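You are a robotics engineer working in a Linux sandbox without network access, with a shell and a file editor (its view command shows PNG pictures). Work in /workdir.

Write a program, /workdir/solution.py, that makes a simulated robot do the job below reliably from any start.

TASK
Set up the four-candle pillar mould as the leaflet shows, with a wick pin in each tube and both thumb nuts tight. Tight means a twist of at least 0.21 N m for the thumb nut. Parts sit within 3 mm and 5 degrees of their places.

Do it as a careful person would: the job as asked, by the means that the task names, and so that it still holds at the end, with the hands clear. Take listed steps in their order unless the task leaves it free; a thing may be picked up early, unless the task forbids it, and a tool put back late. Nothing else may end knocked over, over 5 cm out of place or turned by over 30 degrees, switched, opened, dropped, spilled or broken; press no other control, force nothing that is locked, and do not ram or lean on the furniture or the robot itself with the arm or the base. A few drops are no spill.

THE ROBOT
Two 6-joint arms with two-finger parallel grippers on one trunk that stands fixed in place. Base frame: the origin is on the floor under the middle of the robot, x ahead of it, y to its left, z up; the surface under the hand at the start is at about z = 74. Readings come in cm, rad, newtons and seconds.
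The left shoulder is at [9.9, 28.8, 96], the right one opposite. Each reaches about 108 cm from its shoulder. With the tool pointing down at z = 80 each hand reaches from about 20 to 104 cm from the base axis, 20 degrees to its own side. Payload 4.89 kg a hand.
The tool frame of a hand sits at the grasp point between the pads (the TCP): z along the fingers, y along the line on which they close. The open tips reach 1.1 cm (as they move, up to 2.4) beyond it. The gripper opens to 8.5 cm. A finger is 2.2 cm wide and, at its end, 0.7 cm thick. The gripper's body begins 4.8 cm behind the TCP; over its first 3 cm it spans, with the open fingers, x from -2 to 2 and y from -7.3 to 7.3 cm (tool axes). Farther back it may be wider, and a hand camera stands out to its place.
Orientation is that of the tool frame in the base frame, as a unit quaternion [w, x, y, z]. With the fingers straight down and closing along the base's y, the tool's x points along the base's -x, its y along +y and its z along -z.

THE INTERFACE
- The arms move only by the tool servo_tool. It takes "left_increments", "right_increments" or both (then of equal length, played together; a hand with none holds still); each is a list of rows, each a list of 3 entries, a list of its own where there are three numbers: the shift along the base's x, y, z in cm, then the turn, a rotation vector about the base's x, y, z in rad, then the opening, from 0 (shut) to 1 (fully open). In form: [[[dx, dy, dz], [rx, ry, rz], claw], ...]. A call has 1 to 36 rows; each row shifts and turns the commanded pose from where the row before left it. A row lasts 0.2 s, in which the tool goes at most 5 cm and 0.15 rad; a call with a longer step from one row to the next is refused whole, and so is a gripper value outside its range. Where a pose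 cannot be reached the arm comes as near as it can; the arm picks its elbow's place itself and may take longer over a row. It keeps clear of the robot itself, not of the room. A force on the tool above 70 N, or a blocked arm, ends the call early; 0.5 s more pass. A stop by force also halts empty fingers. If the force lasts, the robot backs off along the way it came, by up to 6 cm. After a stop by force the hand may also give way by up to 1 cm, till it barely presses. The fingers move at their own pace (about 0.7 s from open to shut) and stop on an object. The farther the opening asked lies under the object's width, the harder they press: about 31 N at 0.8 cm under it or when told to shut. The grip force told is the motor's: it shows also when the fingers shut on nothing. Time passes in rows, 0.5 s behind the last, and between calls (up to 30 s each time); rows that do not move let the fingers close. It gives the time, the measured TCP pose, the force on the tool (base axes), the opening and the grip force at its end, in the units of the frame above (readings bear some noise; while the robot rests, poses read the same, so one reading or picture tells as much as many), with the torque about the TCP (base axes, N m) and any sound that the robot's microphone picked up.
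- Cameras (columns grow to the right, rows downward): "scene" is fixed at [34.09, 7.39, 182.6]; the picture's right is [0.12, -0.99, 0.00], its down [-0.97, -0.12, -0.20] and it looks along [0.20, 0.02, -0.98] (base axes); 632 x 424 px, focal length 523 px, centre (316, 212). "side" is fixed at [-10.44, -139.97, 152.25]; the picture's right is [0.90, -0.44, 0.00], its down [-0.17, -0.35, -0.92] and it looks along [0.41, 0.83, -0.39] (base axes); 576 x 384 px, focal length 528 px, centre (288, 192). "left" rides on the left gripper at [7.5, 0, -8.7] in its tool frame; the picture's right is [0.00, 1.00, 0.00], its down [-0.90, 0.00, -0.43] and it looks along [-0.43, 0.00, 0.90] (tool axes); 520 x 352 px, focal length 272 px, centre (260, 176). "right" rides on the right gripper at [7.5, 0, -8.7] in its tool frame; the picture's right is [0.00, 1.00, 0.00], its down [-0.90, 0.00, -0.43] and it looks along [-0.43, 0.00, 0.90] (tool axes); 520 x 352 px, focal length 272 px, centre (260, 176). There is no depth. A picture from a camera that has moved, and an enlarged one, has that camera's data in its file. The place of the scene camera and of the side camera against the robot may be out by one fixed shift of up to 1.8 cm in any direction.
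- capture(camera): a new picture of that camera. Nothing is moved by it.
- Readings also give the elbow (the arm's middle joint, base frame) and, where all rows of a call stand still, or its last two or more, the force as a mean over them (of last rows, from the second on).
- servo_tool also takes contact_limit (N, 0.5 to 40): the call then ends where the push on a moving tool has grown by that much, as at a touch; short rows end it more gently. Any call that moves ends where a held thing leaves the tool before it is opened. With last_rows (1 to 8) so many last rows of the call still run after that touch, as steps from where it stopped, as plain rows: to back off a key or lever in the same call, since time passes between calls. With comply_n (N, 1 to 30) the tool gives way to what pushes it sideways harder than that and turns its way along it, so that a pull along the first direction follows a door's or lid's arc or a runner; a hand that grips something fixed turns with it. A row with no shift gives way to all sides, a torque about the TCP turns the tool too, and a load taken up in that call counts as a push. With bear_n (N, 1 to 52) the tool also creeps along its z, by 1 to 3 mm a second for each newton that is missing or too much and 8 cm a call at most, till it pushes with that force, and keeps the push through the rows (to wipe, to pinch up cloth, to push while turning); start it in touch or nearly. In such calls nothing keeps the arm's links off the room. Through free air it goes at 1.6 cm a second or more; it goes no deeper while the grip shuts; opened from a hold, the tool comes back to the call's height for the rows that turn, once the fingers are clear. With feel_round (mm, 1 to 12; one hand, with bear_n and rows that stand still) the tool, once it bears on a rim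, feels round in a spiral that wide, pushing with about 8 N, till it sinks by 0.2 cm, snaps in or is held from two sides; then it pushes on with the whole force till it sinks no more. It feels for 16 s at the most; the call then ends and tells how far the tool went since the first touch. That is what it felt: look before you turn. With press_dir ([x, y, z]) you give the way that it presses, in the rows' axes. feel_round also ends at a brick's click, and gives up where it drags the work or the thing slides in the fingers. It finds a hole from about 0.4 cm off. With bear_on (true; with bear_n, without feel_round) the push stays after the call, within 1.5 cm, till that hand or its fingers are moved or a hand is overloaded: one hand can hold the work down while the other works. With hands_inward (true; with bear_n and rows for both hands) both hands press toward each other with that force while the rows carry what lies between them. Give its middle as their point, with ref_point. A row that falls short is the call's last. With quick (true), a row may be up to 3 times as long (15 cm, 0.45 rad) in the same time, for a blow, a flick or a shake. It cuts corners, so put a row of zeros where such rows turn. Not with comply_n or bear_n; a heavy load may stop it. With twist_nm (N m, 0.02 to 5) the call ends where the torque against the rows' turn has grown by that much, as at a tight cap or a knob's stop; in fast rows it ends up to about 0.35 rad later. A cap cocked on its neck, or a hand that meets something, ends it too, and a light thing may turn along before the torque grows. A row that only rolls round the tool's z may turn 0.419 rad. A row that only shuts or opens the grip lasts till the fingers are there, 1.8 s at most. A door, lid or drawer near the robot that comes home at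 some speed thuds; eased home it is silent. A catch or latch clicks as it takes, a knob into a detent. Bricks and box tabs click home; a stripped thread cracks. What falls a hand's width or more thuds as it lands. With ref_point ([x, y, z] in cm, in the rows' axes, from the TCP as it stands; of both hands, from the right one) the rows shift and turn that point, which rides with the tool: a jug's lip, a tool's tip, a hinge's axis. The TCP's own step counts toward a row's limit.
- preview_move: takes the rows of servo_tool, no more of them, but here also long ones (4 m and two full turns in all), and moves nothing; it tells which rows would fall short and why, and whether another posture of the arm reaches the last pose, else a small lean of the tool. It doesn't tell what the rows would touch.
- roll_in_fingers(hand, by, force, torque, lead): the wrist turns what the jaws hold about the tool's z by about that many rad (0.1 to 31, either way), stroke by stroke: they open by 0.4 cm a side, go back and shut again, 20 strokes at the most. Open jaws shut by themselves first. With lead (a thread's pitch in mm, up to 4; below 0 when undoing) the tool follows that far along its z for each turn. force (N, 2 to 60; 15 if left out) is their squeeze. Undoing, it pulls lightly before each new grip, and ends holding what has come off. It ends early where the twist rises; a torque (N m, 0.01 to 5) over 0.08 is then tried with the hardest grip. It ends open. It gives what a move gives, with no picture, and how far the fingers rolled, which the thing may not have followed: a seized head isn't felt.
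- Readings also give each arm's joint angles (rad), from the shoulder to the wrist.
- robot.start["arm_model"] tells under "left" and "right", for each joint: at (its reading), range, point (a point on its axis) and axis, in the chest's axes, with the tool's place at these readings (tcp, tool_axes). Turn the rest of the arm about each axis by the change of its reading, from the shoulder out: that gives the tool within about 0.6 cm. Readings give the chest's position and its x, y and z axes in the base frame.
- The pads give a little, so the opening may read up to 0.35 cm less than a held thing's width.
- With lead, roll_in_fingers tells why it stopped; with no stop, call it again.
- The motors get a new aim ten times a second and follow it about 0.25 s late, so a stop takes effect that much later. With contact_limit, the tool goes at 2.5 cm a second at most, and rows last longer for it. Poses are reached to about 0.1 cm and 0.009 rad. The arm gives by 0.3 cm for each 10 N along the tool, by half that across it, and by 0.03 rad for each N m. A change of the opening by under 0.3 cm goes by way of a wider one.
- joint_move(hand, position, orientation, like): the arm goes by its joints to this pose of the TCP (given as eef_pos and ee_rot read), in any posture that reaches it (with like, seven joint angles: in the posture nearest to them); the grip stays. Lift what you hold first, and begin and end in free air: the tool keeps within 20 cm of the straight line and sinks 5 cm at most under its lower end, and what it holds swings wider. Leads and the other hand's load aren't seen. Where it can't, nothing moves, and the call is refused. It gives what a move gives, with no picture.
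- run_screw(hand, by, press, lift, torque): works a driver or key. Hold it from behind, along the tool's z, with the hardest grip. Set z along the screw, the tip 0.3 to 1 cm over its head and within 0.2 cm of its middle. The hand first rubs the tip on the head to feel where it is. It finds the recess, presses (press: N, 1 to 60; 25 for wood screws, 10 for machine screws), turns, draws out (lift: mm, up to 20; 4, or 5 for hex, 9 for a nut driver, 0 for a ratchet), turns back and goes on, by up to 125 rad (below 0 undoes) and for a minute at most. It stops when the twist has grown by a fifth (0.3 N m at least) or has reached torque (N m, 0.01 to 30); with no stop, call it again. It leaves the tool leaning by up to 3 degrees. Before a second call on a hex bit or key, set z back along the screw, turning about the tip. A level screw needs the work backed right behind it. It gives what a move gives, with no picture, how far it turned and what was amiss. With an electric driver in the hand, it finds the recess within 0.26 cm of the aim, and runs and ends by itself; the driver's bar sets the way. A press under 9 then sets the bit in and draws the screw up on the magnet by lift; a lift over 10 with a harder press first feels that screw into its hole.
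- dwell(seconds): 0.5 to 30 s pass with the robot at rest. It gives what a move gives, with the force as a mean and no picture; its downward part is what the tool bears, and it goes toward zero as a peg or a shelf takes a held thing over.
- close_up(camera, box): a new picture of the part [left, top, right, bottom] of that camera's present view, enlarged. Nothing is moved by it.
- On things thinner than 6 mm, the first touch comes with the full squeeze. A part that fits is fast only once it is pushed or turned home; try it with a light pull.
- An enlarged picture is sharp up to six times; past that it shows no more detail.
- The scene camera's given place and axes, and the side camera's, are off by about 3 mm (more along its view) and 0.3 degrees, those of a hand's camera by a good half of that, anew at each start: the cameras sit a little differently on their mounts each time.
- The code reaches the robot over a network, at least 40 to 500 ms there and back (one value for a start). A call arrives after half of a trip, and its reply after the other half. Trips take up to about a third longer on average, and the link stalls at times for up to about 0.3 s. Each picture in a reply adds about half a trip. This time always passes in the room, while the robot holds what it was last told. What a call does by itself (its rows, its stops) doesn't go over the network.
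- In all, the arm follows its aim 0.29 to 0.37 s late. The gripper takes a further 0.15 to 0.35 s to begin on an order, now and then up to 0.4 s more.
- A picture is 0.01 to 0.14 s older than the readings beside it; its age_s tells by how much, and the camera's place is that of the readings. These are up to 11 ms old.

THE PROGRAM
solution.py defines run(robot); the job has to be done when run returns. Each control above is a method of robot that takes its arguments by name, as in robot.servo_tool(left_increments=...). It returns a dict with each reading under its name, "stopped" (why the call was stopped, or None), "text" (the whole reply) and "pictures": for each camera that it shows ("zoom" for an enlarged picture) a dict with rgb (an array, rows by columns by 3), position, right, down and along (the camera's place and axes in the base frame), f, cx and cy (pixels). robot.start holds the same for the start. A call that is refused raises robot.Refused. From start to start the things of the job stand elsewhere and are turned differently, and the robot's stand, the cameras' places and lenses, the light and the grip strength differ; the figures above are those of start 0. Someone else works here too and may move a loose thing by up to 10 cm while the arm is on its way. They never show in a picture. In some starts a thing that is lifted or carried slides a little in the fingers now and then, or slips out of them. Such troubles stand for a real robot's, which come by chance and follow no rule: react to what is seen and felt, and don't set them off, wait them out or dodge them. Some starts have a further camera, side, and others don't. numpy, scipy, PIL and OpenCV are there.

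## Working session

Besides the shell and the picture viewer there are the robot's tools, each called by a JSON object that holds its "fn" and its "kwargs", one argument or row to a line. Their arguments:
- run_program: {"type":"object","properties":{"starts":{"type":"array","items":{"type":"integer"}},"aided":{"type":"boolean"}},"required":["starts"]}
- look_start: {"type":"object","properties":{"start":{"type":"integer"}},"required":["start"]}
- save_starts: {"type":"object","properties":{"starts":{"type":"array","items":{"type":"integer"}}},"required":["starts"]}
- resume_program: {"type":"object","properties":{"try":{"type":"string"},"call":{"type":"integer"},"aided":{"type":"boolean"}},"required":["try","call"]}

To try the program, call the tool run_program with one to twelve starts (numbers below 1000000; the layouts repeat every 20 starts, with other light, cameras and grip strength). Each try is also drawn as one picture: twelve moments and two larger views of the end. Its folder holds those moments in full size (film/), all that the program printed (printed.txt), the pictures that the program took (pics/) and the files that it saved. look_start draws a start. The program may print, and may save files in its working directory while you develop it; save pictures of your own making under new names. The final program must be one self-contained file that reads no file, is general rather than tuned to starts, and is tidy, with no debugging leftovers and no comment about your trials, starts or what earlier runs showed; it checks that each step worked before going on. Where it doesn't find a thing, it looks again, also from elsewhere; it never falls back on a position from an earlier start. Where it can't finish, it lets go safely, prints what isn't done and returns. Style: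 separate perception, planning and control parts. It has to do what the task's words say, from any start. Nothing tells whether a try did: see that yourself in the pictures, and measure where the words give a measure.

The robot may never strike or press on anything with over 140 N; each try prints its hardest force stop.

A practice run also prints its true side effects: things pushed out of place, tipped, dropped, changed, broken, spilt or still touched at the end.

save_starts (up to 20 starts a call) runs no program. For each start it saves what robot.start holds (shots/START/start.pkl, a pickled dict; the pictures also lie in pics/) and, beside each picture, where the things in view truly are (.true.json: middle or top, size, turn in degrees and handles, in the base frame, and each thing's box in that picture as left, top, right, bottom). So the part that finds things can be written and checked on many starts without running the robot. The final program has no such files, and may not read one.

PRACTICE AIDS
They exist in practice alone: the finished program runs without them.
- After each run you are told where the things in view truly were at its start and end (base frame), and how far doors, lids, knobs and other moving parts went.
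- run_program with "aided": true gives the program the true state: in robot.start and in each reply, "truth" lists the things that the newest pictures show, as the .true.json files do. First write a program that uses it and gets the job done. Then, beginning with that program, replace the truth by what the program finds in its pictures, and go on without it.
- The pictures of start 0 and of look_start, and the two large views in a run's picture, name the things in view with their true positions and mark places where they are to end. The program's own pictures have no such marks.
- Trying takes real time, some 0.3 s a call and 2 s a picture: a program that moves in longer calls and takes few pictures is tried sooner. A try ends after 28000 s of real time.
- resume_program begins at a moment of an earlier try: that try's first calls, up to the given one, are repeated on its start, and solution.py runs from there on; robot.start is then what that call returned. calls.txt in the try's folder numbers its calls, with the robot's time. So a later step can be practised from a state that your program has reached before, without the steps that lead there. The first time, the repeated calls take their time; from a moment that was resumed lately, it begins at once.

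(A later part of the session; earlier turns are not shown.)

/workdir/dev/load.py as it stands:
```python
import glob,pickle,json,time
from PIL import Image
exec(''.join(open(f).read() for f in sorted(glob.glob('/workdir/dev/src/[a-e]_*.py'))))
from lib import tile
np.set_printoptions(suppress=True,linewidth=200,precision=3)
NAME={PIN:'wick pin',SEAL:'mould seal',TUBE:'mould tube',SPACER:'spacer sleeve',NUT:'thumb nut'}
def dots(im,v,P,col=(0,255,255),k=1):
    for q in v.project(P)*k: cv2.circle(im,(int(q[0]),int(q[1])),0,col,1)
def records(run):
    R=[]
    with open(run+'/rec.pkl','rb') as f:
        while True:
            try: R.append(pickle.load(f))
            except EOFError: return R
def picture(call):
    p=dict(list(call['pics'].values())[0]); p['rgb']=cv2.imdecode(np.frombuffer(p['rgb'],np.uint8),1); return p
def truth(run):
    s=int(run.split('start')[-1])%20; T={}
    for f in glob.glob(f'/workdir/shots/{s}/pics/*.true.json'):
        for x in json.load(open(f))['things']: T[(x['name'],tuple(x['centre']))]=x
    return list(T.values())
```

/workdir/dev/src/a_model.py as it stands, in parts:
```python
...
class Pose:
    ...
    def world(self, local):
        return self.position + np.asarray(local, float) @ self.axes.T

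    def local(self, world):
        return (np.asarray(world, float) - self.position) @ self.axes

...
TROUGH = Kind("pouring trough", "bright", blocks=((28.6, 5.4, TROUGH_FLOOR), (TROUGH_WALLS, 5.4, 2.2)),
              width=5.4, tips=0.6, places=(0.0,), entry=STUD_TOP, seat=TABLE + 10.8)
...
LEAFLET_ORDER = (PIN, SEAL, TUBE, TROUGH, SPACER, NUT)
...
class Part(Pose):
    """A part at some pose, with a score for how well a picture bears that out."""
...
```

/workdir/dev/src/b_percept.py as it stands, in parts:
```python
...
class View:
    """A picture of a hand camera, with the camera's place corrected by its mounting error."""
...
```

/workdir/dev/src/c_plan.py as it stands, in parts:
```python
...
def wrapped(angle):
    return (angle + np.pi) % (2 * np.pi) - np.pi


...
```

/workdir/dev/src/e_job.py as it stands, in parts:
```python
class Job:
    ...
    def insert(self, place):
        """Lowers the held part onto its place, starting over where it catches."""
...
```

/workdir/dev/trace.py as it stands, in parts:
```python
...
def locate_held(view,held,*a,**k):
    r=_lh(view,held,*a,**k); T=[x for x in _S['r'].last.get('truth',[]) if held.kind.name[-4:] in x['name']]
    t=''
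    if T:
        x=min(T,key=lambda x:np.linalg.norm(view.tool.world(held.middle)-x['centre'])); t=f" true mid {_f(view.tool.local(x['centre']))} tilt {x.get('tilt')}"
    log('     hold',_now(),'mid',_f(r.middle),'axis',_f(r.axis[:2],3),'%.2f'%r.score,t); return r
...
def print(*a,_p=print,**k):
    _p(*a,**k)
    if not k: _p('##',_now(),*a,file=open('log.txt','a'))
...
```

```bash
cd /workdir; for r in runs/013_* runs/014_*; do echo == $r; grep -B3 -A2 "slipped\|missed\|isn't where" $r/log.txt | cut -c1-230 | head -40; tail -1 $r/log.txt; done
```

```text
== runs/013_start0
END [147 t=327.8] real 497
== runs/013_start2
     got gap 0.3 N 32.5 held [-0.00 0.00 12.77] yaw 0
     hold [53 t=None] mid [-0.00 0.01 6.15] axis [-0.000 -0.005] 0.94  true mid [-0.05 -0.05 6.21] tilt 0
   [55 t=128.4] servo_tool stopped in row 26 (right hand): the held thing left the tool; the comm []
## [55 t=128.4] Trying again: the wick pin slipped out of the fingers.
[57 t=None] PICK wick pin right [64.8 16.0 74.0] 1.00
     got gap 0.28 N 32.7 held [-0.00 0.00 12.94] yaw 0
END [68 t=156.3] real 208
== runs/013_start5
[95 t=None] PICK wick pin left [70.6 32.6 74.0] 0.95
     got gap 0.3 N 17.1 held [0.11 0.00 12.90] yaw 0
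   [103 t=205.3] servo_tool stopped in row 10 (left hand): the held thing left the tool; the comma ['heard: thud']
## [104 t=206.5] Trying again: the wick pin slipped out of the fingers.
[106 t=None] PICK wick pin left [70.8 32.8 74.0] 0.94
     got gap 0.29 N 17.0 held [0.02 0.00 12.81] yaw 0
END [223 t=494.8] real 755
== runs/013_start8
[23 t=51.1] PICK wick pin right [56.1 -4.2 74.0] 0.98
     got gap 0.27 N 19.3 held [-0.08 0.00 12.90] yaw 0
   [30 t=66.4] servo_tool None ['heard: thud']
## [30 t=66.4] Trying again: the wick pin slipped out of the fingers.
[32 t=None] PICK wick pin right [64.7 8.9 74.0] 1.00
     got gap 0.33 N 18.9 held [-0.02 0.00 12.79] yaw 0
END [118 t=None] real 365
== runs/014_start0
[104 214.3] PICK seal left [64.1 44.9 74.0] 0.91
     got gap 3.33 N 30.7 held [-0.05 0.00 3.28] yaw -0
   [114 t=244.9] servo_tool stopped in row 10 (left hand): the held thing left the tool; the comma ['heard: thud']
## [115 246.2] Trying again: the seal slipped out of the fingers.
     lost at [63.6 15.9 91.0] [([67.7, 25.4, 75.0], 0), ([63.8, 31.7, 75.0], 0), ([50.5, 14.8, 75.0], 0), ([79.4, 34.1, 75.0], 0)]
[117 246.2] PICK seal left [63.9 31.7 74.0] 0.86
--
     hold [164 336.3] mid [-0.08 0.04 2.60] axis [0.000 -0.002] 0.69  true mid [0.09 -0.03 2.38] tilt 0
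     IN [167 383.5] 2.7 foot [2.74 0.04 80.17]
[171 383.5] PICK seal left [50.6 14.8 74.0] 0.80
## [178 409.6] Trying again: the fingers missed the seal.
[181 409.6] PICK seal left [55.4 6.8 74.0] 0.78
     got gap 3.32 N 30.5 held [-0.02 0.00 3.33] yaw 15
--
[399 885.7] PICK thumb nut right [56.9 -15.1 74.0] 0.98
     got gap 3.01 N 31.1 held [-0.07 0.00 2.53] yaw 15
   [408 t=916.1] servo_tool stopped in row 10 (right hand): the held thing left the tool; the comm ['heard: thud']
## [409 917.3] Trying again: the thumb nut slipped out of the fingers.
     lost at [61.2 -10.8 91.0] [([50.4, -16.3, 74.8], 0)]
[411 917.3] PICK thumb nut right [50.5 -16.2 74.0] 0.91
END [455 1047.7] real 2205
== runs/014_start3
[168 366.4] PICK seal left [73.0 38.6 74.0] 0.90
     got gap 3.27 N 37.3 held [0.06 0.00 3.40] yaw 0
   [176 t=393.8] servo_tool stopped in row 10 (left hand): the held thing left the tool; the comma []
## [177 395.0] Trying again: the seal slipped out of the fingers.
     lost at [73.0 38.6 90.9] [([73.0, 38.5, 75.0], 0), ([67.9, -8.7, 76.6], 0), ([67.9, -3.3, 76.6], 0), ([68.0, -14.1, 76.6], 0)]
[179 395.0] PICK seal left [73.0 38.6 74.0] 0.68
END [535 1395.8] real 3603
== runs/014_start4
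END [587 1685.6] real 3752
== runs/014_start6
     hold [119 227.1] mid [0.02 0.02 2.67] axis [-0.010 0.002] 0.71  true mid [0.17 0.03 2.46] tilt 0
     IN [122 272.4] -8.1 foot [-7.98 -0.03 80.06]
[126 272.4] PICK seal left [49.6 7.8 74.0] 0.88
## [134 301.1] Trying again: the fingers missed the seal.
[137 301.1] PICK seal left [60.1 38.5 74.0] 1.00
     got gap 3.27 N 24.8 held [0.02 0.00 3.35] yaw -0
END [426 1232.8] real 3208
```

```bash
cd /workdir; grep -A32 "PICK pouring" runs/014_start3/log.txt | cut -c1-200 | head -60; echo; grep -A28 "PICK pouring" runs/014_start0/log.txt | cut -c1-200 | head -50; nproc; free -g
```

```text
[345 741.1] PICK pouring trough right [81.6 -3.8 74.0] 0.95
     got gap 5.39 N 37.5 held [-0.03 0.00 2.50] yaw -72
     base [356 741.1] False [0.00 0.00] 0.0000 1.00
     hold [356 741.1] mid [-0.31 0.00 1.33] axis [0.014 -0.005] 0.05  true mid [6.91 0.09 1.89] tilt 3
     touch [358 778.4] tcp [68.01 -5.83 90.20] goal z 88.00 foot [0.13 -0.06 87.70] F [-0.8, 0.3, -2.3] (0.3,)
     touch [359 780.6] tcp [68.05 -5.88 90.19] goal z 87.00 foot [0.07 -0.10 87.69] F [0.5, -0.1, -1.8] (0.12, 12)
     base [362 780.6] False [0.00 0.00] 0.0000 1.00
     hold [362 780.6] mid [-0.11 -0.00 1.37] axis [0.013 -0.005] 0.05  true mid [6.89 -0.01 1.11] tilt 3
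     touch [365 790.9] tcp [68.03 -5.97 90.18] goal z 88.00 foot [-0.01 -0.08 87.68] F [0.6, 0.5, -1.7] (0.3,)
     touch [366 793.1] tcp [68.01 -5.97 90.18] goal z 87.00 foot [-0.02 -0.07 87.68] F [-0.3, -0.7, -0.8] (0.12, 12)
     base [369 793.1] False [0.00 0.00] 0.0000 1.00
     hold [369 793.1] mid [-0.14 -0.00 1.37] axis [0.012 -0.005] 0.04  true mid [6.89 0.09 1.19] tilt 3
     touch [373 804.6] tcp [68.05 -5.94 90.19] goal z 88.00 foot [0.02 -0.09 87.69] F [-0.1, -0.8, -2.1] (0.3,)
     touch [374 806.7] tcp [68.08 -5.93 90.19] goal z 87.00 foot [0.01 -0.13 87.69] F [0.1, -0.9, -1.3] (0.12, 12)
     base [377 806.7] False [0.00 0.00] 0.0000 1.00
     hold [377 806.7] mid [-0.12 -0.02 1.37] axis [0.011 -0.005] 0.07  true mid [6.84 0.09 1.16] tilt 3
     touch [384 822.1] tcp [67.84 -5.95 90.23] goal z 88.00 foot [0.02 0.10 87.73] F [0.3, 0.1, -1.1] (0.3,)
     touch [385 824.3] tcp [67.86 -5.95 90.23] goal z 87.00 foot [0.01 0.08 87.73] F [-0.6, -0.3, -1.8] (0.12, 12)
     base [388 824.3] False [0.00 0.00] 0.0000 1.00
     hold [388 824.3] mid [-0.06 0.01 1.36] axis [0.020 -0.005] 0.05  true mid [6.91 0.10 1.24] tilt 3
     touch [391 834.4] tcp [68.00 -5.86 90.24] goal z 88.00 foot [0.11 -0.04 87.74] F [0.2, 0.1, -0.8] (0.3,)
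     touch [392 836.7] tcp [68.00 -5.83 90.24] goal z 87.00 foot [0.12 -0.05 87.74] F [0.2, -0.4, -0.2] (0.12, 12)
     base [395 836.7] False [0.00 0.00] 0.0000 1.00
     hold [395 836.7] mid [-0.04 -0.00 1.37] axis [0.019 -0.005] 0.06  true mid [6.87 0.05 1.20] tilt 3
     touch [402 852.0] tcp [67.97 -5.99 90.24] goal z 88.00 foot [-0.03 -0.01 87.74] F [0.0, -0.3, -0.3] (0.3,)
     touch [403 854.2] tcp [68.00 -5.98 90.23] goal z 87.00 foot [-0.03 -0.05 87.73] F [0.7, 0.8, -2.2] (0.12, 12)
## [404 856.5] Trying again: the pouring trough won't go home.
     touch [408 871.4] tcp [54.00 -5.75 76.76] goal z 76.20 foot [0.21 13.92 74.26] F [0.0, 0.3, -4.0] ()
     lost at [67.9 -6.0 89.7] [([47.1, -5.7, 75.1], 0)]
[412 871.4] PICK pouring trough right [47.1 -5.7 74.0] 0.90
     got gap 5.36 N 37.7 held [-0.13 0.00 2.55] yaw -0
     base [423 871.4] False [0.00 0.00] 0.0000 1.00
     hold [423 871.4] mid [-0.13 0.03 1.44] axis [0.005 -0.006] 0.78  true mid [-0.19 0.09 1.42] tilt 0
     touch [429 911.6] tcp [67.92 -5.79 91.32] goal z 90.89 foot [0.04 0.01 88.78] F [-0.2, -0.5, -1.5] (0.15,)
     base [432 911.6] False [0.00 0.00] 0.0000 1.00
     hold [432 911.6] mid [-0.13 0.03 1.44] axis [0.007 -0.006] 0.78  true mid [-0.15 0.00 1.44] tilt 0
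     touch [439 927.7] tcp [67.97 -5.89 88.41] goal z 88.05 foot [-0.04 -0.02 85.87] F [0.9, -1.1, -3.7] (0.3,)
     IN [440 931.6] 0.0 foot [-0.05 -0.07 85.02]
[444 931.6] PICK spacer sleeve right [51.6 -49.0 74.0] 0.74
     got gap 1.87 N 38.2 held [0.05 0.00 3.03] yaw 0
     hold [456 931.6] mid [0.02 0.02 2.00] axis [-0.002 -0.002] 0.89  true mid [0.09 -0.02 2.02] tilt 0
     touch [460 976.2] tcp [68.01 -18.77 88.93] goal z 88.41 foot [-12.84 -0.04 85.92] F [0.3, -0.6, -0.1] (0.15,)
     IN [460 976.2] -12.8 foot [-12.84 -0.04 85.92]
[464 976.2] PICK spacer sleeve right [69.2 -32.8 74.0] 0.62
     got gap 1.87 N 38.1 held [0.05 0.00 2.99] yaw 0
     hold [476 976.2] mid [-0.01 0.01 2.06] axis [0.002 0.000] 0.39  true mid [-0.07 0.05 2.03] tilt 0
     touch [481 1020.6] tcp [68.04 6.81 88.93] goal z 88.46 foot [12.78 -0.07 85.87] F [0.2, 0.5, 0.0] (0.15,)
     IN [481 1020.6] 12.8 foot [12.78 -0.07 85.87]
[485 1020.6] PICK thumb nut right [50.4 -20.1 74.0] 0.98
     got gap 2.97 N 37.6 held [0.07 0.00 2.76] yaw 0
     hold [497 1020.6] mid [0.18 0.01 2.00] axis [0.000 -0.002] 0.38  true mid [0.16 0.02 1.96] tilt 0
     touch [498 1058.6] tcp [67.91 -18.72 91.38] goal z 90.20 foot [-12.95 0.08 88.58] F [-0.8, -1.6, -0.6] (0.12,)
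     IN [498 1058.6] -12.8 foot [-12.95 0.08 88.58]
   [499 t=1124.9] roll_in_fingers None ['fingers rolled: 19.722', 'strokes: 7']
     rolled [499 1124.9] [67.92 -18.78 91.15] dz -0.23 gap 4.48 [-2.43 -0.01 0.01]
   [501 t=1191.1] roll_in_fingers None ['fingers rolled: 15.708', 'strokes: 6']
     rolled [501 1191.1] [67.92 -18.85 90.98] dz -0.17 gap 4.44 [-2.43 -0.01 -0.00]
   [503 t=1251.6] roll_in_fingers the twist at the wrist rose to the torque asked for ['fingers rolled: 10.769', 'strokes: 6', 'stopped: the twist at the wrist rose to the torque asked for']
     rolled [503 1251.6] [67.92 -18.81 90.84] dz -0.14 gap 4.44 [0.02 0.01 -0.01]
   [505 t=1265.0] roll_in_fingers the twist at the wrist rose to the torque asked for ['fingers rolled: 0.227', 'strokes: 2', 'stopped: the twist at the wrist rose to the torque asked for']

[277 641.0] PICK pouring trough right [75.0 -5.7 74.0] 0.75
     got gap 5.39 N 30.7 held [0.07 0.00 2.52] yaw 78
     base [288 641.0] False [0.00 0.00] 0.0000 1.00
     hold [288 641.0] mid [0.16 0.05 1.43] axis [-0.006 0.001] 0.79  true mid [0.18 0.11 1.47] tilt 0
     touch [291 680.2] tcp [63.11 4.14 91.13] goal z 90.88 foot [-0.03 0.05 88.60] F [0.3, -0.4, -4.1] (0.15,)
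     touch [292 684.9] tcp [63.07 4.12 89.66] goal z 87.03 foot [-0.06 0.09 87.13] F [-0.6, 0.2, -2.8] (0.12, 12)
     base [295 684.9] False [0.00 0.00] 0.0000 1.00
     hold [295 684.9] mid [0.16 0.05 1.44] axis [0.013 0.001] 0.77  true mid [0.21 0.10 1.44] tilt 2
     touch [300 697.3] tcp [63.13 4.19 91.29] goal z 90.89 foot [-0.04 0.03 88.75] F [-1.4, -0.3, -3.0] (0.15,)
     base [303 697.3] False [0.00 0.00] 0.0000 1.00
     hold [303 697.3] mid [0.17 0.05 1.44] axis [0.020 0.001] 0.68  true mid [0.22 0.16 1.44] tilt 0
     touch [305 704.7] tcp [63.20 4.22 91.38] goal z 90.89 foot [-0.04 -0.05 88.84] F [-0.5, -0.4, -2.6] (0.15,)
     base [308 704.7] False [0.00 0.00] 0.0000 1.00
     hold [308 704.7] mid [0.18 0.04 1.44] axis [0.028 0.001] 0.75  true mid [0.24 0.13 1.44] tilt 0
     touch [311 713.7] tcp [63.02 4.27 91.28] goal z 90.89 foot [-0.01 0.12 88.74] F [-0.6, -1.4, -2.7] (0.15,)
     base [314 713.7] False [0.00 0.00] 0.0000 1.00
     hold [314 713.7] mid [0.18 0.05 1.44] axis [0.036 0.001] 0.72  true mid [0.19 0.07 1.53] tilt 0
     touch [318 724.1] tcp [63.10 4.37 91.36] goal z 90.88 foot [0.08 0.05 88.82] F [-0.3, -0.5, -1.9] (0.15,)
     base [321 724.1] False [0.00 0.00] 0.0000 1.00
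     hold [321 724.1] mid [0.18 0.05 1.45] axis [0.045 0.001] 0.79  true mid [0.25 0.13 1.42] tilt 0
     touch [327 738.6] tcp [63.09 4.23 89.65] goal z 88.04 foot [-0.07 0.06 87.11] F [-3.6, 0.0, -0.3] (0.3,)
     touch [328 741.0] tcp [63.08 4.24 89.50] goal z 87.04 foot [-0.07 0.07 86.97] F [-3.8, -0.6, -2.7] (0.12, 12)
## [329 743.5] Trying again: the pouring trough won't go home.
     touch [332 755.9] tcp [48.97 4.00 81.15] goal z 76.25 foot [0.01 14.26 78.60] F [-1.5, 0.0, -0.2] ()
     lost at [63.2 3.9 89.9] [([46.9, 4.0, 75.9], 7)]
SKIP pouring trough
[336 755.9] PICK spacer sleeve right [61.2 -30.3 74.0] 0.75
     got gap 1.86 N 30.7 held [-0.07 0.00 2.95] yaw -0
     hold [347 755.9] mid [0.05 0.03 1.99] axis [-0.004 0.002] 0.46  true mid [0.12 0.08 1.95] tilt 0
2
               total        used        free      shared  buff/cache   available
Mem:               3           0           3           0           0           3
Swap:              0           0           0
```

```bash
cd /workdir/dev; cat > tmp.py <<'E'
from load import *
K={k.name:k for k in LEAFLET_ORDER}
for run in sorted(glob.glob('/workdir/runs/01[34]_*')):
    R=records(run)
    calls={r['n']:r for r in R if r['tag']=='call'}
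    print(run); prior=None; out=''
    V=[r for r in R if r['tag']=='view']
    for i,r in enumerate(V):
        if not r['held']:
            if out: print(out)
            prior=None; out=''; continue
        k=K[r['held'][0]]; held=Part(r['held'][1],r['held'][2],k)
        v=View(picture(calls[r['n']]),r['gap'],r['mount'])
        T=[x for x in calls[r['n']]['reply'].get('truth',[]) if k.name[-4:] in x['name']]
        if prior is None:
            prior=held; out=f"{k.name[-6:]:6s} {r['h'][0]} hd {wrapped(2*held.heading)/2 if k is TROUGH else 0:.3f} "; c=0
        c+=1
        if c>3 or not T: continue
        x=min(T,key=lambda x:np.linalg.norm(v.tool.world(prior.middle)-x['centre']))
        d=v.tool.local(x['centre'])-prior.middle
        f=locate_held(v,prior,0.05); e=f.middle-prior.middle
        out+=f"| T {d[0]:5.2f} {d[1]:5.2f} {d[2]:5.2f} t{x.get('tilt')} F {e[0]:5.2f} {e[2]:5.2f} {f.score:.1f}"
E
python3 tmp.py | cut -c1-200
```

```text
/workdir/runs/013_start0
ck pin l hd 0.000 | T  0.27  0.07 -0.01 t0 F  0.06 -0.01 1.0| T  0.20 -0.03  0.00 t0 F  0.06 -0.02 1.0| T  0.28 -0.06  0.04 t1 F  0.07  0.02 0.8
ck pin l hd 0.000 | T  0.18  0.02 -0.01 t0 F  0.04 -0.01 1.0| T  0.19  0.03 -0.04 t0 F  0.04 -0.01 1.0| T  0.17  0.02 -0.02 t1 F  0.04  0.02 0.9
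ck pin l hd 0.000 | T  0.28 -0.00  0.00 t0 F  0.06 -0.02 1.0| T  0.18  0.07 -0.02 t0 F  0.07 -0.03 0.9| T  0.29 -0.01 -0.02 t1 F  0.07  0.00 0.6
ck pin l hd 0.000 | T  0.22  0.05  0.02 t0 F  0.04  0.00 1.0| T  0.24  0.01  0.02 t0 F  0.04 -0.03 0.8| T  0.17  0.03 -0.03 t1 F  0.05 -0.00 0.8
seal   l hd 0.000 | T  0.22  0.06 -0.01 t0 F  0.01  0.07 0.9| T  0.18  0.14 -0.04 t0 F -0.06  0.19 0.7
/workdir/runs/013_start2
ck pin l hd 0.000 | T -0.05 -0.04  0.00 t0 F -0.00  0.00 1.0| T  0.01  0.04  0.00 t0 F -0.00 -0.00 0.9| T -0.06  0.03 -0.02 t1 F -0.00  0.03 0.9
ck pin r hd 0.000 | T  0.02 -0.04  0.00 t0 F  0.01 -0.02 1.0| T -0.05 -0.03  0.04 t0 F  0.00 -0.02 0.9
/workdir/runs/013_start5
ck pin r hd 0.000 | T  0.00  0.01  0.01 t0 F  0.01 -0.02 1.0| T -0.01  0.04 -0.03 t0 F  0.01 -0.04 0.9| T -0.02  0.04  0.01 t1 F  0.00  0.02 0.8
ck pin l hd 0.000 | T -0.10  0.00 -0.01 t0 F -0.01 -0.01 0.9| T -0.07 -0.03  0.02 t0 F -0.00 -0.02 1.0| T -0.08 -0.05 -0.03 t1 F -0.01  0.01 0.8
ck pin l hd 0.000 | T -0.10 -0.00 -0.01 t0 F -0.03  0.03 1.0| T -0.09 -0.01 -0.04 t0 F -0.02 -0.02 0.8| T -0.10 -0.01  0.00 t1 F -0.05  0.02 0.7
ck pin l hd 0.000 | T -0.07  0.03 -0.04 t0 F -0.02  0.01 0.9
ck pin l hd 0.000 | T -0.05 -0.01 -0.01 t0 F -0.01  0.02 1.0| T -0.08  0.02 -0.06 t0 F -0.01 -0.04 0.9| T -0.05 -0.02 -0.02 t0 F -0.00  0.00 0.7
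seal   l hd 0.000 | T -0.15  0.05  0.00 t0 F -0.09  0.11 0.8| T -0.05 -0.03  0.06 t0 F -0.16  0.23 0.7
seal   l hd 0.000 | T -0.14  0.07 -0.01 t0 F -0.11  0.14 0.9| T -0.01  0.01  0.03 t0 F -0.16  0.22 0.7
seal   l hd 0.000 | T -0.09  0.00 -0.03 t0 F -0.03  0.08 0.8| T -0.11  0.03 -0.01 t0 F -0.11  0.19 0.6
seal   l hd 0.000 | T -0.12  0.03 -0.01 t0 F -0.11  0.11 0.9| T -0.13  0.07  0.04 t0 F -0.09  0.14 0.5
/workdir/runs/013_start8
ck pin r hd 0.000 | T  0.09  0.07  0.04 t0 F  0.02 -0.02 1.0
ck pin r hd 0.000 | T  0.07  0.03  0.01 t0 F  0.02 -0.02 0.9| T  0.14 -0.01  0.06 t0 F  0.01 -0.03 1.0| T  0.15 -0.02  0.04 t1 F -0.00  0.02 0.7
ck pin r hd 0.000 | T  0.11  0.09  0.04 t0 F  0.02 -0.04 0.9| T  0.07  0.06  0.05 t0 F  0.02 -0.01 0.9| T  0.14  0.09  0.06 t1 F  0.03  0.01 0.8
ck pin r hd 0.000 | T  0.15  0.01  0.04 t0 F  0.03 -0.03 1.0| T  0.08  0.07  0.03 t1 F  0.03 -0.02 1.0| T  0.09 -0.01 -0.01 t1 F  0.05  0.01 0.8
/workdir/runs/014_start0
ck pin l hd 0.000 | T  0.21  0.07 -0.01 t0 F  0.03 -0.01 1.0| T  0.19  0.02 -0.02 t0 F  0.03 -0.02 0.9| T  0.21 -0.03  0.04 t1 F  0.03  0.03 0.8
ck pin l hd 0.000 | T  0.25 -0.00  0.00 t0 F  0.03 -0.02 1.0| T  0.24  0.02 -0.03 t0 F  0.03 -0.01 0.9| T  0.24 -0.01  0.04 t1 F  0.03  0.03 0.8
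ck pin l hd 0.000 | T  0.25  0.05  0.01 t0 F  0.04 -0.00 0.9| T  0.17  0.07 -0.02 t0 F  0.05 -0.00 0.9| T  0.20  0.01 -0.03 t1 F  0.05  0.01 0.7
ck pin l hd 0.000 | T  0.21  0.04 -0.01 t0 F  0.03  0.00 1.0| T  0.19  0.10  0.06 t0 F  0.04 -0.02 0.9| T  0.18  0.09  0.02 t1 F  0.04 -0.00 0.8
seal   l hd 0.000 | T  0.21 -0.05  0.01 t0 F -0.02  0.11 0.9
seal   l hd 0.000 | T  0.23 -0.01 -0.01 t0 F -0.02  0.09 0.8| T  0.10  0.07  0.02 t0 F -0.08  0.19 0.7
seal   l hd 0.000 | T  0.21  0.03 -0.01 t0 F -0.01  0.10 0.8| T  0.17  0.10  0.00 t0 F -0.07  0.20 0.7
seal   l hd 0.000 | T  0.17  0.08  0.01 t0 F -0.00  0.08 0.8| T  0.07 -0.03  0.02 t0 F -0.10  0.24 0.7
seal   l hd 0.000 | T  0.22 -0.00  0.01 t0 F  0.00 -0.00 0.0| T  0.13 -0.02  0.07 t0 F -0.06  0.21 0.6
tube   l hd 0.000 | T  0.19  0.01 -0.03 t0 F -0.02  0.07 0.6| T  0.03  0.15  0.00 t0 F -0.07  0.09 0.6| T  0.13  0.12 -0.02 t2 F -0.04  0.10 0.4
tube   l hd 0.000 | T  0.20  0.05 -0.01 t0 F  0.02  0.10 0.7| T  0.09  0.09  0.03 t0 F -0.01  0.08 0.5| T  0.17  0.15 -0.00 t2 F  0.08  0.07 0.4
tube   l hd 0.000 | T  0.16  0.07 -0.02 t0 F  0.00  0.09 0.7| T  0.04 -0.08 -0.03 t0 F -0.08  0.09 0.7| T  0.06 -0.04 -0.02 t2 F -0.09  0.06 0.2
tube   r hd 0.000 | T  0.16 -0.04  0.03 t0 F  0.01  0.09 0.7| T -0.01 -0.06  0.03 t0 F -0.07  0.05 0.3| T  0.01 -0.06  0.05 t1 F -0.11  0.03 0.1
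trough r hd -0.001 | T  0.17  0.13  0.04 t0 F  0.07  0.07 0.7| T  0.11  0.11  0.05 t0 F  0.10  0.01 0.8| T  0.15  0.10  0.02 t2 F  0.09  0.02 0.8
sleeve r hd 0.000 | T  0.24 -0.04  0.02 t0 F  0.10  0.07 0.5| T  0.20  0.07  0.00 t0 F  0.13  0.04 0.5
sleeve r hd 0.000 | T  0.24 -0.04  0.03 t0 F  0.08  0.11 0.5| T  0.12 -0.01 -0.14 t0 F  0.04 -0.00 0.5| T  0.17 -0.02 -0.13 t1 F  0.03  0.03 0.6
mb nut r hd 0.000 | T  6.75  0.60  0.10 t0 F  0.15  0.04 0.5
mb nut r hd 0.000 | T  0.18  0.03  0.04 t1 F  0.10  0.02 0.5| T  0.20  0.12 -0.02 t1 F  0.20  0.05 0.4
mb nut r hd 0.000 | T  0.06 -0.01  0.02 t180 F -0.11 -0.01 0.4| T -0.01 -0.10  0.03 t180 F -0.15 -0.01 0.3
/workdir/runs/014_start3
ck pin l hd 0.000 | T -0.04  0.01 -0.02 t0 F  0.01 -0.00 1.0| T  0.01  0.00  0.00 t0 F  0.01  0.01 1.0| T -0.02 -0.03 -0.06 t1 F  0.01  0.04 0.8
ck pin r hd 0.000 | T  0.02 -0.06  0.02 t0 F -0.00  0.00 0.9| T -0.05  0.06 -0.02 t0 F  0.00 -0.02 1.0| T -0.01  0.08  0.04 t1 F -0.01  0.03 0.8
ck pin r hd 0.000 | T -0.09 -0.08 -0.01 t0 F -0.03 -0.01 1.0| T -0.02 -0.04  0.02 t0 F -0.02 -0.02 1.0| T -0.07 -0.04 -0.07 t1 F -0.01  0.01 0.8
ck pin r hd 0.000 | T -0.05 -0.02 -0.01 t0 F -0.00 -0.01 1.0| T -0.01 -0.03 -0.02 t0 F  0.00 -0.04 0.9| T  0.03 -0.02  0.02 t1 F  0.00 -0.01 0.8
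seal   r hd 0.000 | T -0.08 -0.07 -0.01 t0 F -0.09  0.10 0.7| T  0.05 -0.03 -0.00 t0 F -0.16  0.23 0.7
seal   r hd 0.000 | T -0.06 -0.06  0.01 t0 F -0.11  0.10 0.7| T  0.01 -0.04  0.09 t0 F -0.19  0.23 0.7
seal   l hd 0.000 | T  0.03 -0.02  0.01 t0 F -0.03  0.12 0.9| T -0.03  0.08  0.05 t0 F -0.08  0.22 0.6
seal   l hd 0.000 | T -0.02 -0.01 -0.00 t0 F -0.05  0.10 0.7
seal   l hd 0.000 | T -0.04  0.02  0.01 t0 F -0.05  0.11 0.8| T -0.05 -0.00 -0.01 t1 F -0.11  0.20 0.7
tube   r hd 0.000 | T -0.05  0.01  0.02 t0 F -0.07  0.06 0.6| T -0.01 -0.00 -0.01 t0 F -0.12  0.08 0.6| T -0.04 -0.04  0.01 t1 F -0.12  0.10 0.4
tube   r hd 0.000 | T -0.07 -0.08  0.01 t0 F -0.11  0.06 0.6| T -0.05 -0.04 -0.00 t0 F -0.14  0.08 0.6| T -0.08 -0.04 -0.00 t2 F -0.04  0.06 0.4
tube   r hd 0.000 | T -0.10 -0.04 -0.01 t0 F -0.07  0.07 0.6| T -0.15  0.01 -0.05 t0 F -0.14  0.08 0.6| T -0.07  0.01 -0.01 t2 F -0.14  0.09 0.3
tube   r hd 0.000 | T -0.05 -0.05 -0.02 t0 F -0.09  0.07 0.6| T -0.15  0.03  0.05 t0 F -0.15  0.08 0.6| T -0.13  0.04  0.02 t1 F -0.15  0.11 0.4
tube   r hd 0.000 | T -0.04  0.04  0.03 t0 F -0.06  0.08 0.6| T -0.14  0.08 -0.02 t1 F -0.12  0.05 0.4| T -0.12  0.10  0.05 t1 F -0.11  0.04 0.2
trough r hd 0.002 | T  6.96  0.02  0.08 t0 F  0.00 -0.00 0.0| T  6.93  0.09  0.49 t3 F -0.29 -0.06 0.0| T  6.91 -0.00 -0.29 t3 F -0.09 -0.03 0.1
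trough r hd 0.002 | T  0.01 -0.01  0.01 t0 F  0.01 -0.03 0.6| T -0.06  0.10 -0.03 t0 F  0.01 -0.01 0.8| T -0.01  0.01 -0.01 t0 F  0.01 -0.01 0.8
sleeve r hd 0.000 | T -0.06 -0.04  0.00 t0 F  0.00  0.05 0.3| T  0.04 -0.02 -0.01 t0 F -0.02 -0.02 0.9
sleeve r hd 0.000 | T -0.03  0.00  0.03 t0 F -0.09 -0.00 0.5| T -0.12  0.05  0.04 t0 F -0.06  0.07 0.4
mb nut r hd 0.000 | T  0.00 -0.07  0.02 t0 F  0.01  0.00 0.4| T  0.08  0.02  0.00 t0 F  0.11  0.04 0.4
mb nut r hd 0.000 | T -5.12 24.39 -13.67 t0 F  0.03  0.01 0.5| T -25.60  0.09  2.25 t0 F  0.10  0.03 0.3
/workdir/runs/014_start4
ck pin l hd 0.000 | T -0.10 -0.04 -0.03 t0 F -0.01 -0.02 1.0| T -0.01 -0.05  0.01 t0 F -0.02 -0.02 0.9| T -0.01 -0.06 -0.01 t1 F -0.02  0.02 0.8
ck pin r hd 0.000 | T -0.09  0.01  0.03 t0 F -0.03  0.00 0.9| T -0.16  0.02  0.04 t0 F -0.03 -0.01 0.9| T -0.12  0.07  0.03 t1 F -0.04  0.01 0.8
ck pin r hd 0.000 | T -0.10  0.04  0.04 t0 F -0.01  0.01 0.9| T -0.04 -0.00  0.11 t0 F -0.01 -0.01 0.9| T -0.08 -0.00  0.02 t0 F  0.00 -0.01 0.6
ck pin l hd 0.000 | T -0.04  0.04  0.00 t0 F -0.00 -0.02 0.9| T -0.06  0.03 -0.03 t0 F -0.01 -0.01 1.0| T -0.06  0.00 -0.02 t1 F  0.01  0.01 0.8
seal   l hd 0.000 | T -0.01 -0.01 -0.02 t0 F -0.14  0.12 0.8| T  0.00 -0.01  0.06 t0 F -0.13  0.22 0.5
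seal   l hd 0.000 | T -0.08 -0.00 -0.02 t0 F -0.15  0.14 0.7| T  0.03  0.01  0.06 t0 F  0.04  0.06 0.6
seal   l hd 0.000 | T -0.09  0.06  0.01 t0 F -0.18  0.14 0.7| T -0.08  0.05 -0.03 t0 F  0.01  0.06 0.5
seal   l hd 0.000 | T -0.15  0.05  0.02 t0 F -0.15  0.12 0.7| T -0.10  0.11 -0.03 t1 F -0.02  0.06 0.4
tube   r hd 0.000 | T -0.20  0.02  0.02 t0 F -0.13  0.07 0.8| T -0.17 -0.12  0.07 t0 F -0.17  0.08 0.7| T -0.16 -0.09  0.04 t2 F -0.17  0.10 0.5
tube   r hd 0.000 | T -0.16  0.03  0.02 t0 F -0.11  0.06 0.6| T -0.15 -0.03 -0.01 t0 F -0.14  0.07 0.5| T -0.12 -0.00  0.02 t1 F -0.01  0.03 0.4
tube   r hd 0.000 | T -0.19  0.08  0.05 t0 F -0.12  0.06 0.6| T -0.13  0.07 -0.02 t0 F -0.19  0.08 0.6| T -0.08  0.11  0.00 t2 F -0.22  0.04 0.3
tube   r hd 0.000 | T -0.16  0.07  0.01 t0 F -0.11  0.07 0.6| T -0.08  0.10  0.02 t0 F -0.16  0.07 0.5| T -0.11  0.15 -0.00 t2 F -0.17  0.05 0.1
trough r hd -0.005 | T -0.05  0.10  0.03 t0 F -0.02  0.04 0.9| T  0.02  0.13  0.06 t0 F -0.01  0.01 0.8
sleeve r hd 0.000 | T -0.06  0.04  0.02 t0 F -0.14  0.09 0.5| T -0.04 -0.02 -0.01 t0 F -0.11  0.07 1.0
sleeve r hd 0.000 | T -0.10 -0.03  0.06 t0 F -0.07  0.09 0.2| T -0.02  0.12 -0.01 t0 F -0.09  0.12 0.8| T -0.05  0.15  0.07 t0 F -0.08  0.13 0.7
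mb nut r hd 0.000 | T  9.77 22.37  0.11 t0 F -0.02 -0.01 0.5| T  3.38 13.55 15.86 t0 F  0.08  0.03 0.4
mb nut r hd 0.000 | T -0.17  0.02  0.02 t1 F -0.08 -0.02 0.5
mb nut r hd 0.000 | T -0.11  0.05  0.03 t1 F -0.04 -0.01 0.5
mb nut r hd 0.000 | T -0.17  0.08  0.04 t0 F -0.02 -0.01 0.5
mb nut r hd 0.000 | T -0.18  0.06  0.04 t0 F -0.05 -0.02 0.5
mb nut r hd 0.000 | T -0.12  0.09  0.03 t0 F -0.03 -0.01 0.5
mb nut r hd 0.000 | T -0.10  0.03  0.03 t1 F -0.03 -0.01 0.5
mb nut r hd 0.000 | T -0.12  0.05  0.00 t1 F -0.02 -0.01 0.5
mb nut r hd 0.000 | T -0.10  0.05  0.07 t0 F -0.02 -0.01 0.5
mb nut r hd 0.000 | T -0.12  0.02  0.01 t0 F -0.06 -0.02 0.5
mb nut r hd 0.000 | T -0.15 -0.02  0.03 t0 F -0.04 -0.01 0.4
mb nut r hd 0.000 | T -0.14  0.02  0.01 t0 F -0.02 -0.01 0.5
mb nut r hd 0.000 | T -0.11  0.01  0.04 t0 F -0.00 -0.01 0.5
/workdir/runs/014_start6
ck pin l hd 0.000 | T -0.02  0.01 -0.01 t0 F  0.01 -0.01 1.0| T -0.02  0.05 -0.04 t0 F  0.02 -0.03 0.9| T -0.04  0.03 -0.00 t1 F  0.02  0.02 0.8
ck pin r hd 0.000 | T -0.06  0.00  0.05 t0 F -0.02  0.03 1.0| T -0.06 -0.04  0.02 t0 F -0.01 -0.01 1.0| T -0.05  0.06  0.05 t1 F -0.01  0.03 0.7
ck pin r hd 0.000 | T -0.06 -0.02  0.01 t0 F -0.02  0.02 1.0| T -0.05  0.01 -0.05 t0 F -0.01 -0.02 1.0| T -0.01  0.02 -0.02 t1 F -0.02  0.01 0.6
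ck pin l hd 0.000 | T -0.09 -0.00 -0.02 t0 F -0.01 -0.01 1.0| T -0.08 -0.04  0.02 t0 F -0.00 -0.03 0.9| T  0.00 -0.04 -0.05 t1 F  0.00 -0.00 0.7
seal   l hd 0.000 | T -0.09 -0.02  0.00 t0 F -0.07  0.09 0.8| T  0.02  0.03  0.01 t0 F -0.14  0.22 0.7
seal   l hd 0.000 | T -0.09  0.04 -0.02 t0 F -0.08  0.09 0.7| T  0.01 -0.02  0.01 t0 F -0.13  0.22 0.7
seal   l hd 0.000 | T -0.03 -0.05  0.01 t0 F -0.07  0.12 0.9| T -0.11 -0.00  0.02 t0 F  0.05  0.07 0.6
seal   l hd 0.000 | T -0.08 -0.04 -0.02 t0 F -0.09  0.11 1.0| T -0.13  0.04 -0.03 t0 F -0.07  0.14 0.4
tube   r hd 0.000 | T -0.13 -0.05  0.03 t0 F -0.09  0.06 0.7| T  0.01 -0.07  0.04 t0 F -0.13  0.07 0.6| T  0.02 -0.10  0.05 t2 F -0.11  0.09 0.5
tube   r hd 0.000 | T -0.08  0.02  0.00 t0 F -0.10  0.07 0.7| T -0.07  0.03 -0.01 t0 F -0.14  0.06 0.6| T  0.00 -0.01  0.01 t1 F -0.02  0.03 0.4
tube   r hd 0.000 | T -0.08 -0.02  0.02 t0 F -0.10  0.07 0.7| T -0.12  0.04  0.07 t0 F -0.15  0.08 0.6| T -0.16  0.07  0.02 t1 F -0.17  0.08 0.3
tube   r hd 0.000 | T -0.12 -0.05  0.04 t0 F -0.10  0.06 0.6| T -0.09  0.02  0.02 t1 F -0.14  0.07 0.5| T -0.06  0.04  0.01 t1 F -0.19  0.00 0.1
trough r hd 0.000 | T -0.10  0.06  0.03 t0 F -0.06  0.01 0.8| T -0.10  0.09  0.05 t0 F -0.04 -0.03 0.8
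sleeve r hd 0.000 | T -0.10 -0.04  0.00 t0 F -0.03  0.05 0.4| T -0.01 -0.04  0.01 t0 F -0.14  0.08 1.0| T -0.01 -0.05 -0.00 t0 F -0.11 -0.01 0.7
sleeve r hd 0.000 | T -0.06 -0.04  0.00 t0 F -0.05  0.05 0.4| T  0.01  0.10  0.04 t0 F -0.05  0.10 0.6| T -0.04  0.04  0.00 t1 F -0.05  0.08 0.8
mb nut r hd 0.000 | T -0.10 -0.04  0.03 t0 F -0.03 -0.01 0.4| T  0.05  0.03  0.03 t0 F  0.06  0.03 0.4
mb nut r hd 0.000 | T 10.16 17.08 -13.68 t0 F -0.07 -0.02 0.4| T -25.36  0.04  2.32 t0 F -0.00  0.00 0.3
```

```bash
cd /workdir; sed -n '/^\[399 /,$p' runs/014_start0/log.txt | cut -c1-200; cat runs/014_start0/printed.txt | head -30; python3 - <<'E'
import sys; sys.path.insert(0,'dev')
from load import *
R=records('/workdir/runs/014_start0')
calls={r['n']:r for r in R if r['tag']=='call'}
for n in sorted(calls):
    if n>=380 and calls[n]['pics']:
        print(n,[(x['name'],x['centre'],x.get('tilt')) for x in calls[n]['reply'].get('truth',[]) if 'nut' in x['name']])
print(calls[n]['reply'].get('truth',[])[:2])
E
```

```text
[399 885.7] PICK thumb nut right [56.9 -15.1 74.0] 0.98
     got gap 3.01 N 31.1 held [-0.07 0.00 2.53] yaw 15
   [408 t=916.1] servo_tool stopped in row 10 (right hand): the held thing left the tool; the comm ['heard: thud']
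## [409 917.3] Trying again: the thumb nut slipped out of the fingers.
     lost at [61.2 -10.8 91.0] [([50.4, -16.3, 74.8], 0)]
[411 917.3] PICK thumb nut right [50.5 -16.2 74.0] 0.91
     got gap 2.92 N 30.7 held [-0.03 0.00 2.63] yaw 0
     hold [422 917.3] mid [0.16 0.00 1.88] axis [-0.000 0.002] 0.38  true mid [0.16 0.12 1.81] tilt 1
     touch [424 950.9] tcp [63.03 -8.69 91.26] goal z 90.08 foot [-12.88 0.08 88.58] F [-1.4, -3.0, -5.3] (0.12,)
     IN [424 950.9] -12.8 foot [-12.88 0.08 88.58]
   [425 t=974.1] roll_in_fingers the grip shut on nothing ['fingers rolled: 3.84', 'strokes: 2', 'stopped: the grip shut on nothing']
     rolled [425 974.1] [63.19 -8.40 91.59] dz 0.33 gap 0.01 [0.88 0.01 0.01]
   [427 t=976.5] roll_in_fingers the jaws are shut, and hold nothing ['fingers rolled: 0.0', 'strokes: 0', 'stopped: the jaws are shut, and hold nothing']
     rolled [427 976.5] [63.19 -8.39 91.59] dz 0.00 gap 0.01 [0.88 0.01 0.01]
[431 976.5] PICK thumb nut right [81.1 -12.5 74.0] 0.52
     got gap 2.99 N 30.9 held [-0.07 0.00 2.49] yaw -0
     hold [442 976.5] mid [-0.21 0.01 1.68] axis [0.006 -0.002] 0.31  true mid [-0.07 -0.10 1.72] tilt 180
     touch [445 1012.7] tcp [63.14 16.99 91.54] goal z 89.88 foot [12.76 -0.03 89.06] F [-0.2, 0.0, 0.8] (0.12,)
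     IN [445 1012.7] 12.8 foot [12.76 -0.03 89.06]
   [446 t=1014.9] servo_tool None ['right hand out of reach, approached as far as the arm can: row 7 (row 7: joint 6 at its end (1 is at the shoulder); short by 0.0 cm and 0.105 rad)']
     after bear [63.19 16.96 91.53] ["right joints allow a turn about the tool's z of: [0.0, -6.109]", 'chest position: [0.0, -0.01, 96.01]', 'chest axes: [[1.0, 0.0, 0.0], [0.0, 1.0, 0.0], [0.0, 0.0,
     pull False [63.19 16.90 91.62] [-0.1, 0.4, -1.0]
   [448 t=1035.8] roll_in_fingers the grip shut on nothing ['heard: thud', 'fingers rolled: 0.0', 'strokes: 0', 'stopped: the grip shut on nothing']
     rolled [448 1035.8] [63.24 16.78 91.45] dz -0.17 gap 0.0 [0.72 -0.01 -0.00]
   [450 t=1038.3] roll_in_fingers the jaws are shut, and hold nothing ['fingers rolled: 0.0', 'strokes: 0', 'stopped: the jaws are shut, and hold nothing']
     rolled [450 1038.3] [63.24 16.78 91.45] dz 0.00 gap 0.0 [0.72 -0.01 -0.00]
END [455 1047.7] real 2205
Trying again: the seal slipped out of the fingers.
Trying again: the fingers missed the seal.
Trying again: the pouring trough won't go home.
Trying again: the thumb nut slipped out of the fingers.
380 [('thumb nut', [50.4, -16.3, 74.8], 0)]
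386 [('thumb nut', [50.4, -16.3, 74.8], 0)]
392 [('thumb nut', [50.4, -16.3, 74.8], 0)]
399 [('thumb nut', [50.4, -16.3, 74.8], 0)]
401 [('thumb nut', [50.4, -16.3, 74.8], 0)]
406 [('thumb nut', [50.4, -16.3, 74.8], 0)]
411 [('thumb nut', [50.4, -16.3, 74.8], 0)]
413 [('thumb nut', [50.4, -16.3, 74.8], 0)]
418 [('thumb nut', [50.4, -16.2, 74.8], 1)]
422 [('thumb nut', [63.1, -8.9, 90.6], 1)]
426 [('thumb nut', [81.1, -12.6, 74.8], 180)]
428 [('thumb nut', [81.1, -12.6, 74.8], 180)]
431 [('thumb nut', [81.1, -12.6, 74.8], 180)]
433 [('thumb nut', [81.1, -12.6, 74.8], 180)]
438 [('thumb nut', [81.1, -12.5, 74.8], 180)]
442 [('thumb nut', [63.0, 16.8, 90.6], 180)]
449 [('thumb nut', [72.6, 16.8, 74.8], 180)]
451 [('thumb nut', [72.6, 16.8, 74.8], 180)]
454 [('thumb nut', [72.6, 16.8, 74.8], 180)]
[{'name': 'wick pin', 'centre': [63.1, 12.1, 81.3], 'size': [2.2, 2.2, 13.2], 'yaw': -74.0, 'tilt': 0, 'foot_top_z': [74.7, 87.9]}, {'name': 'mould seal', 'centre': [63.1, 6.8, 76.6], 'size': [4.4, 4.4, 2.0], 'yaw': 144.0, 'tilt': 0, 'foot_top_z': [75.6, 77.6]}]
```

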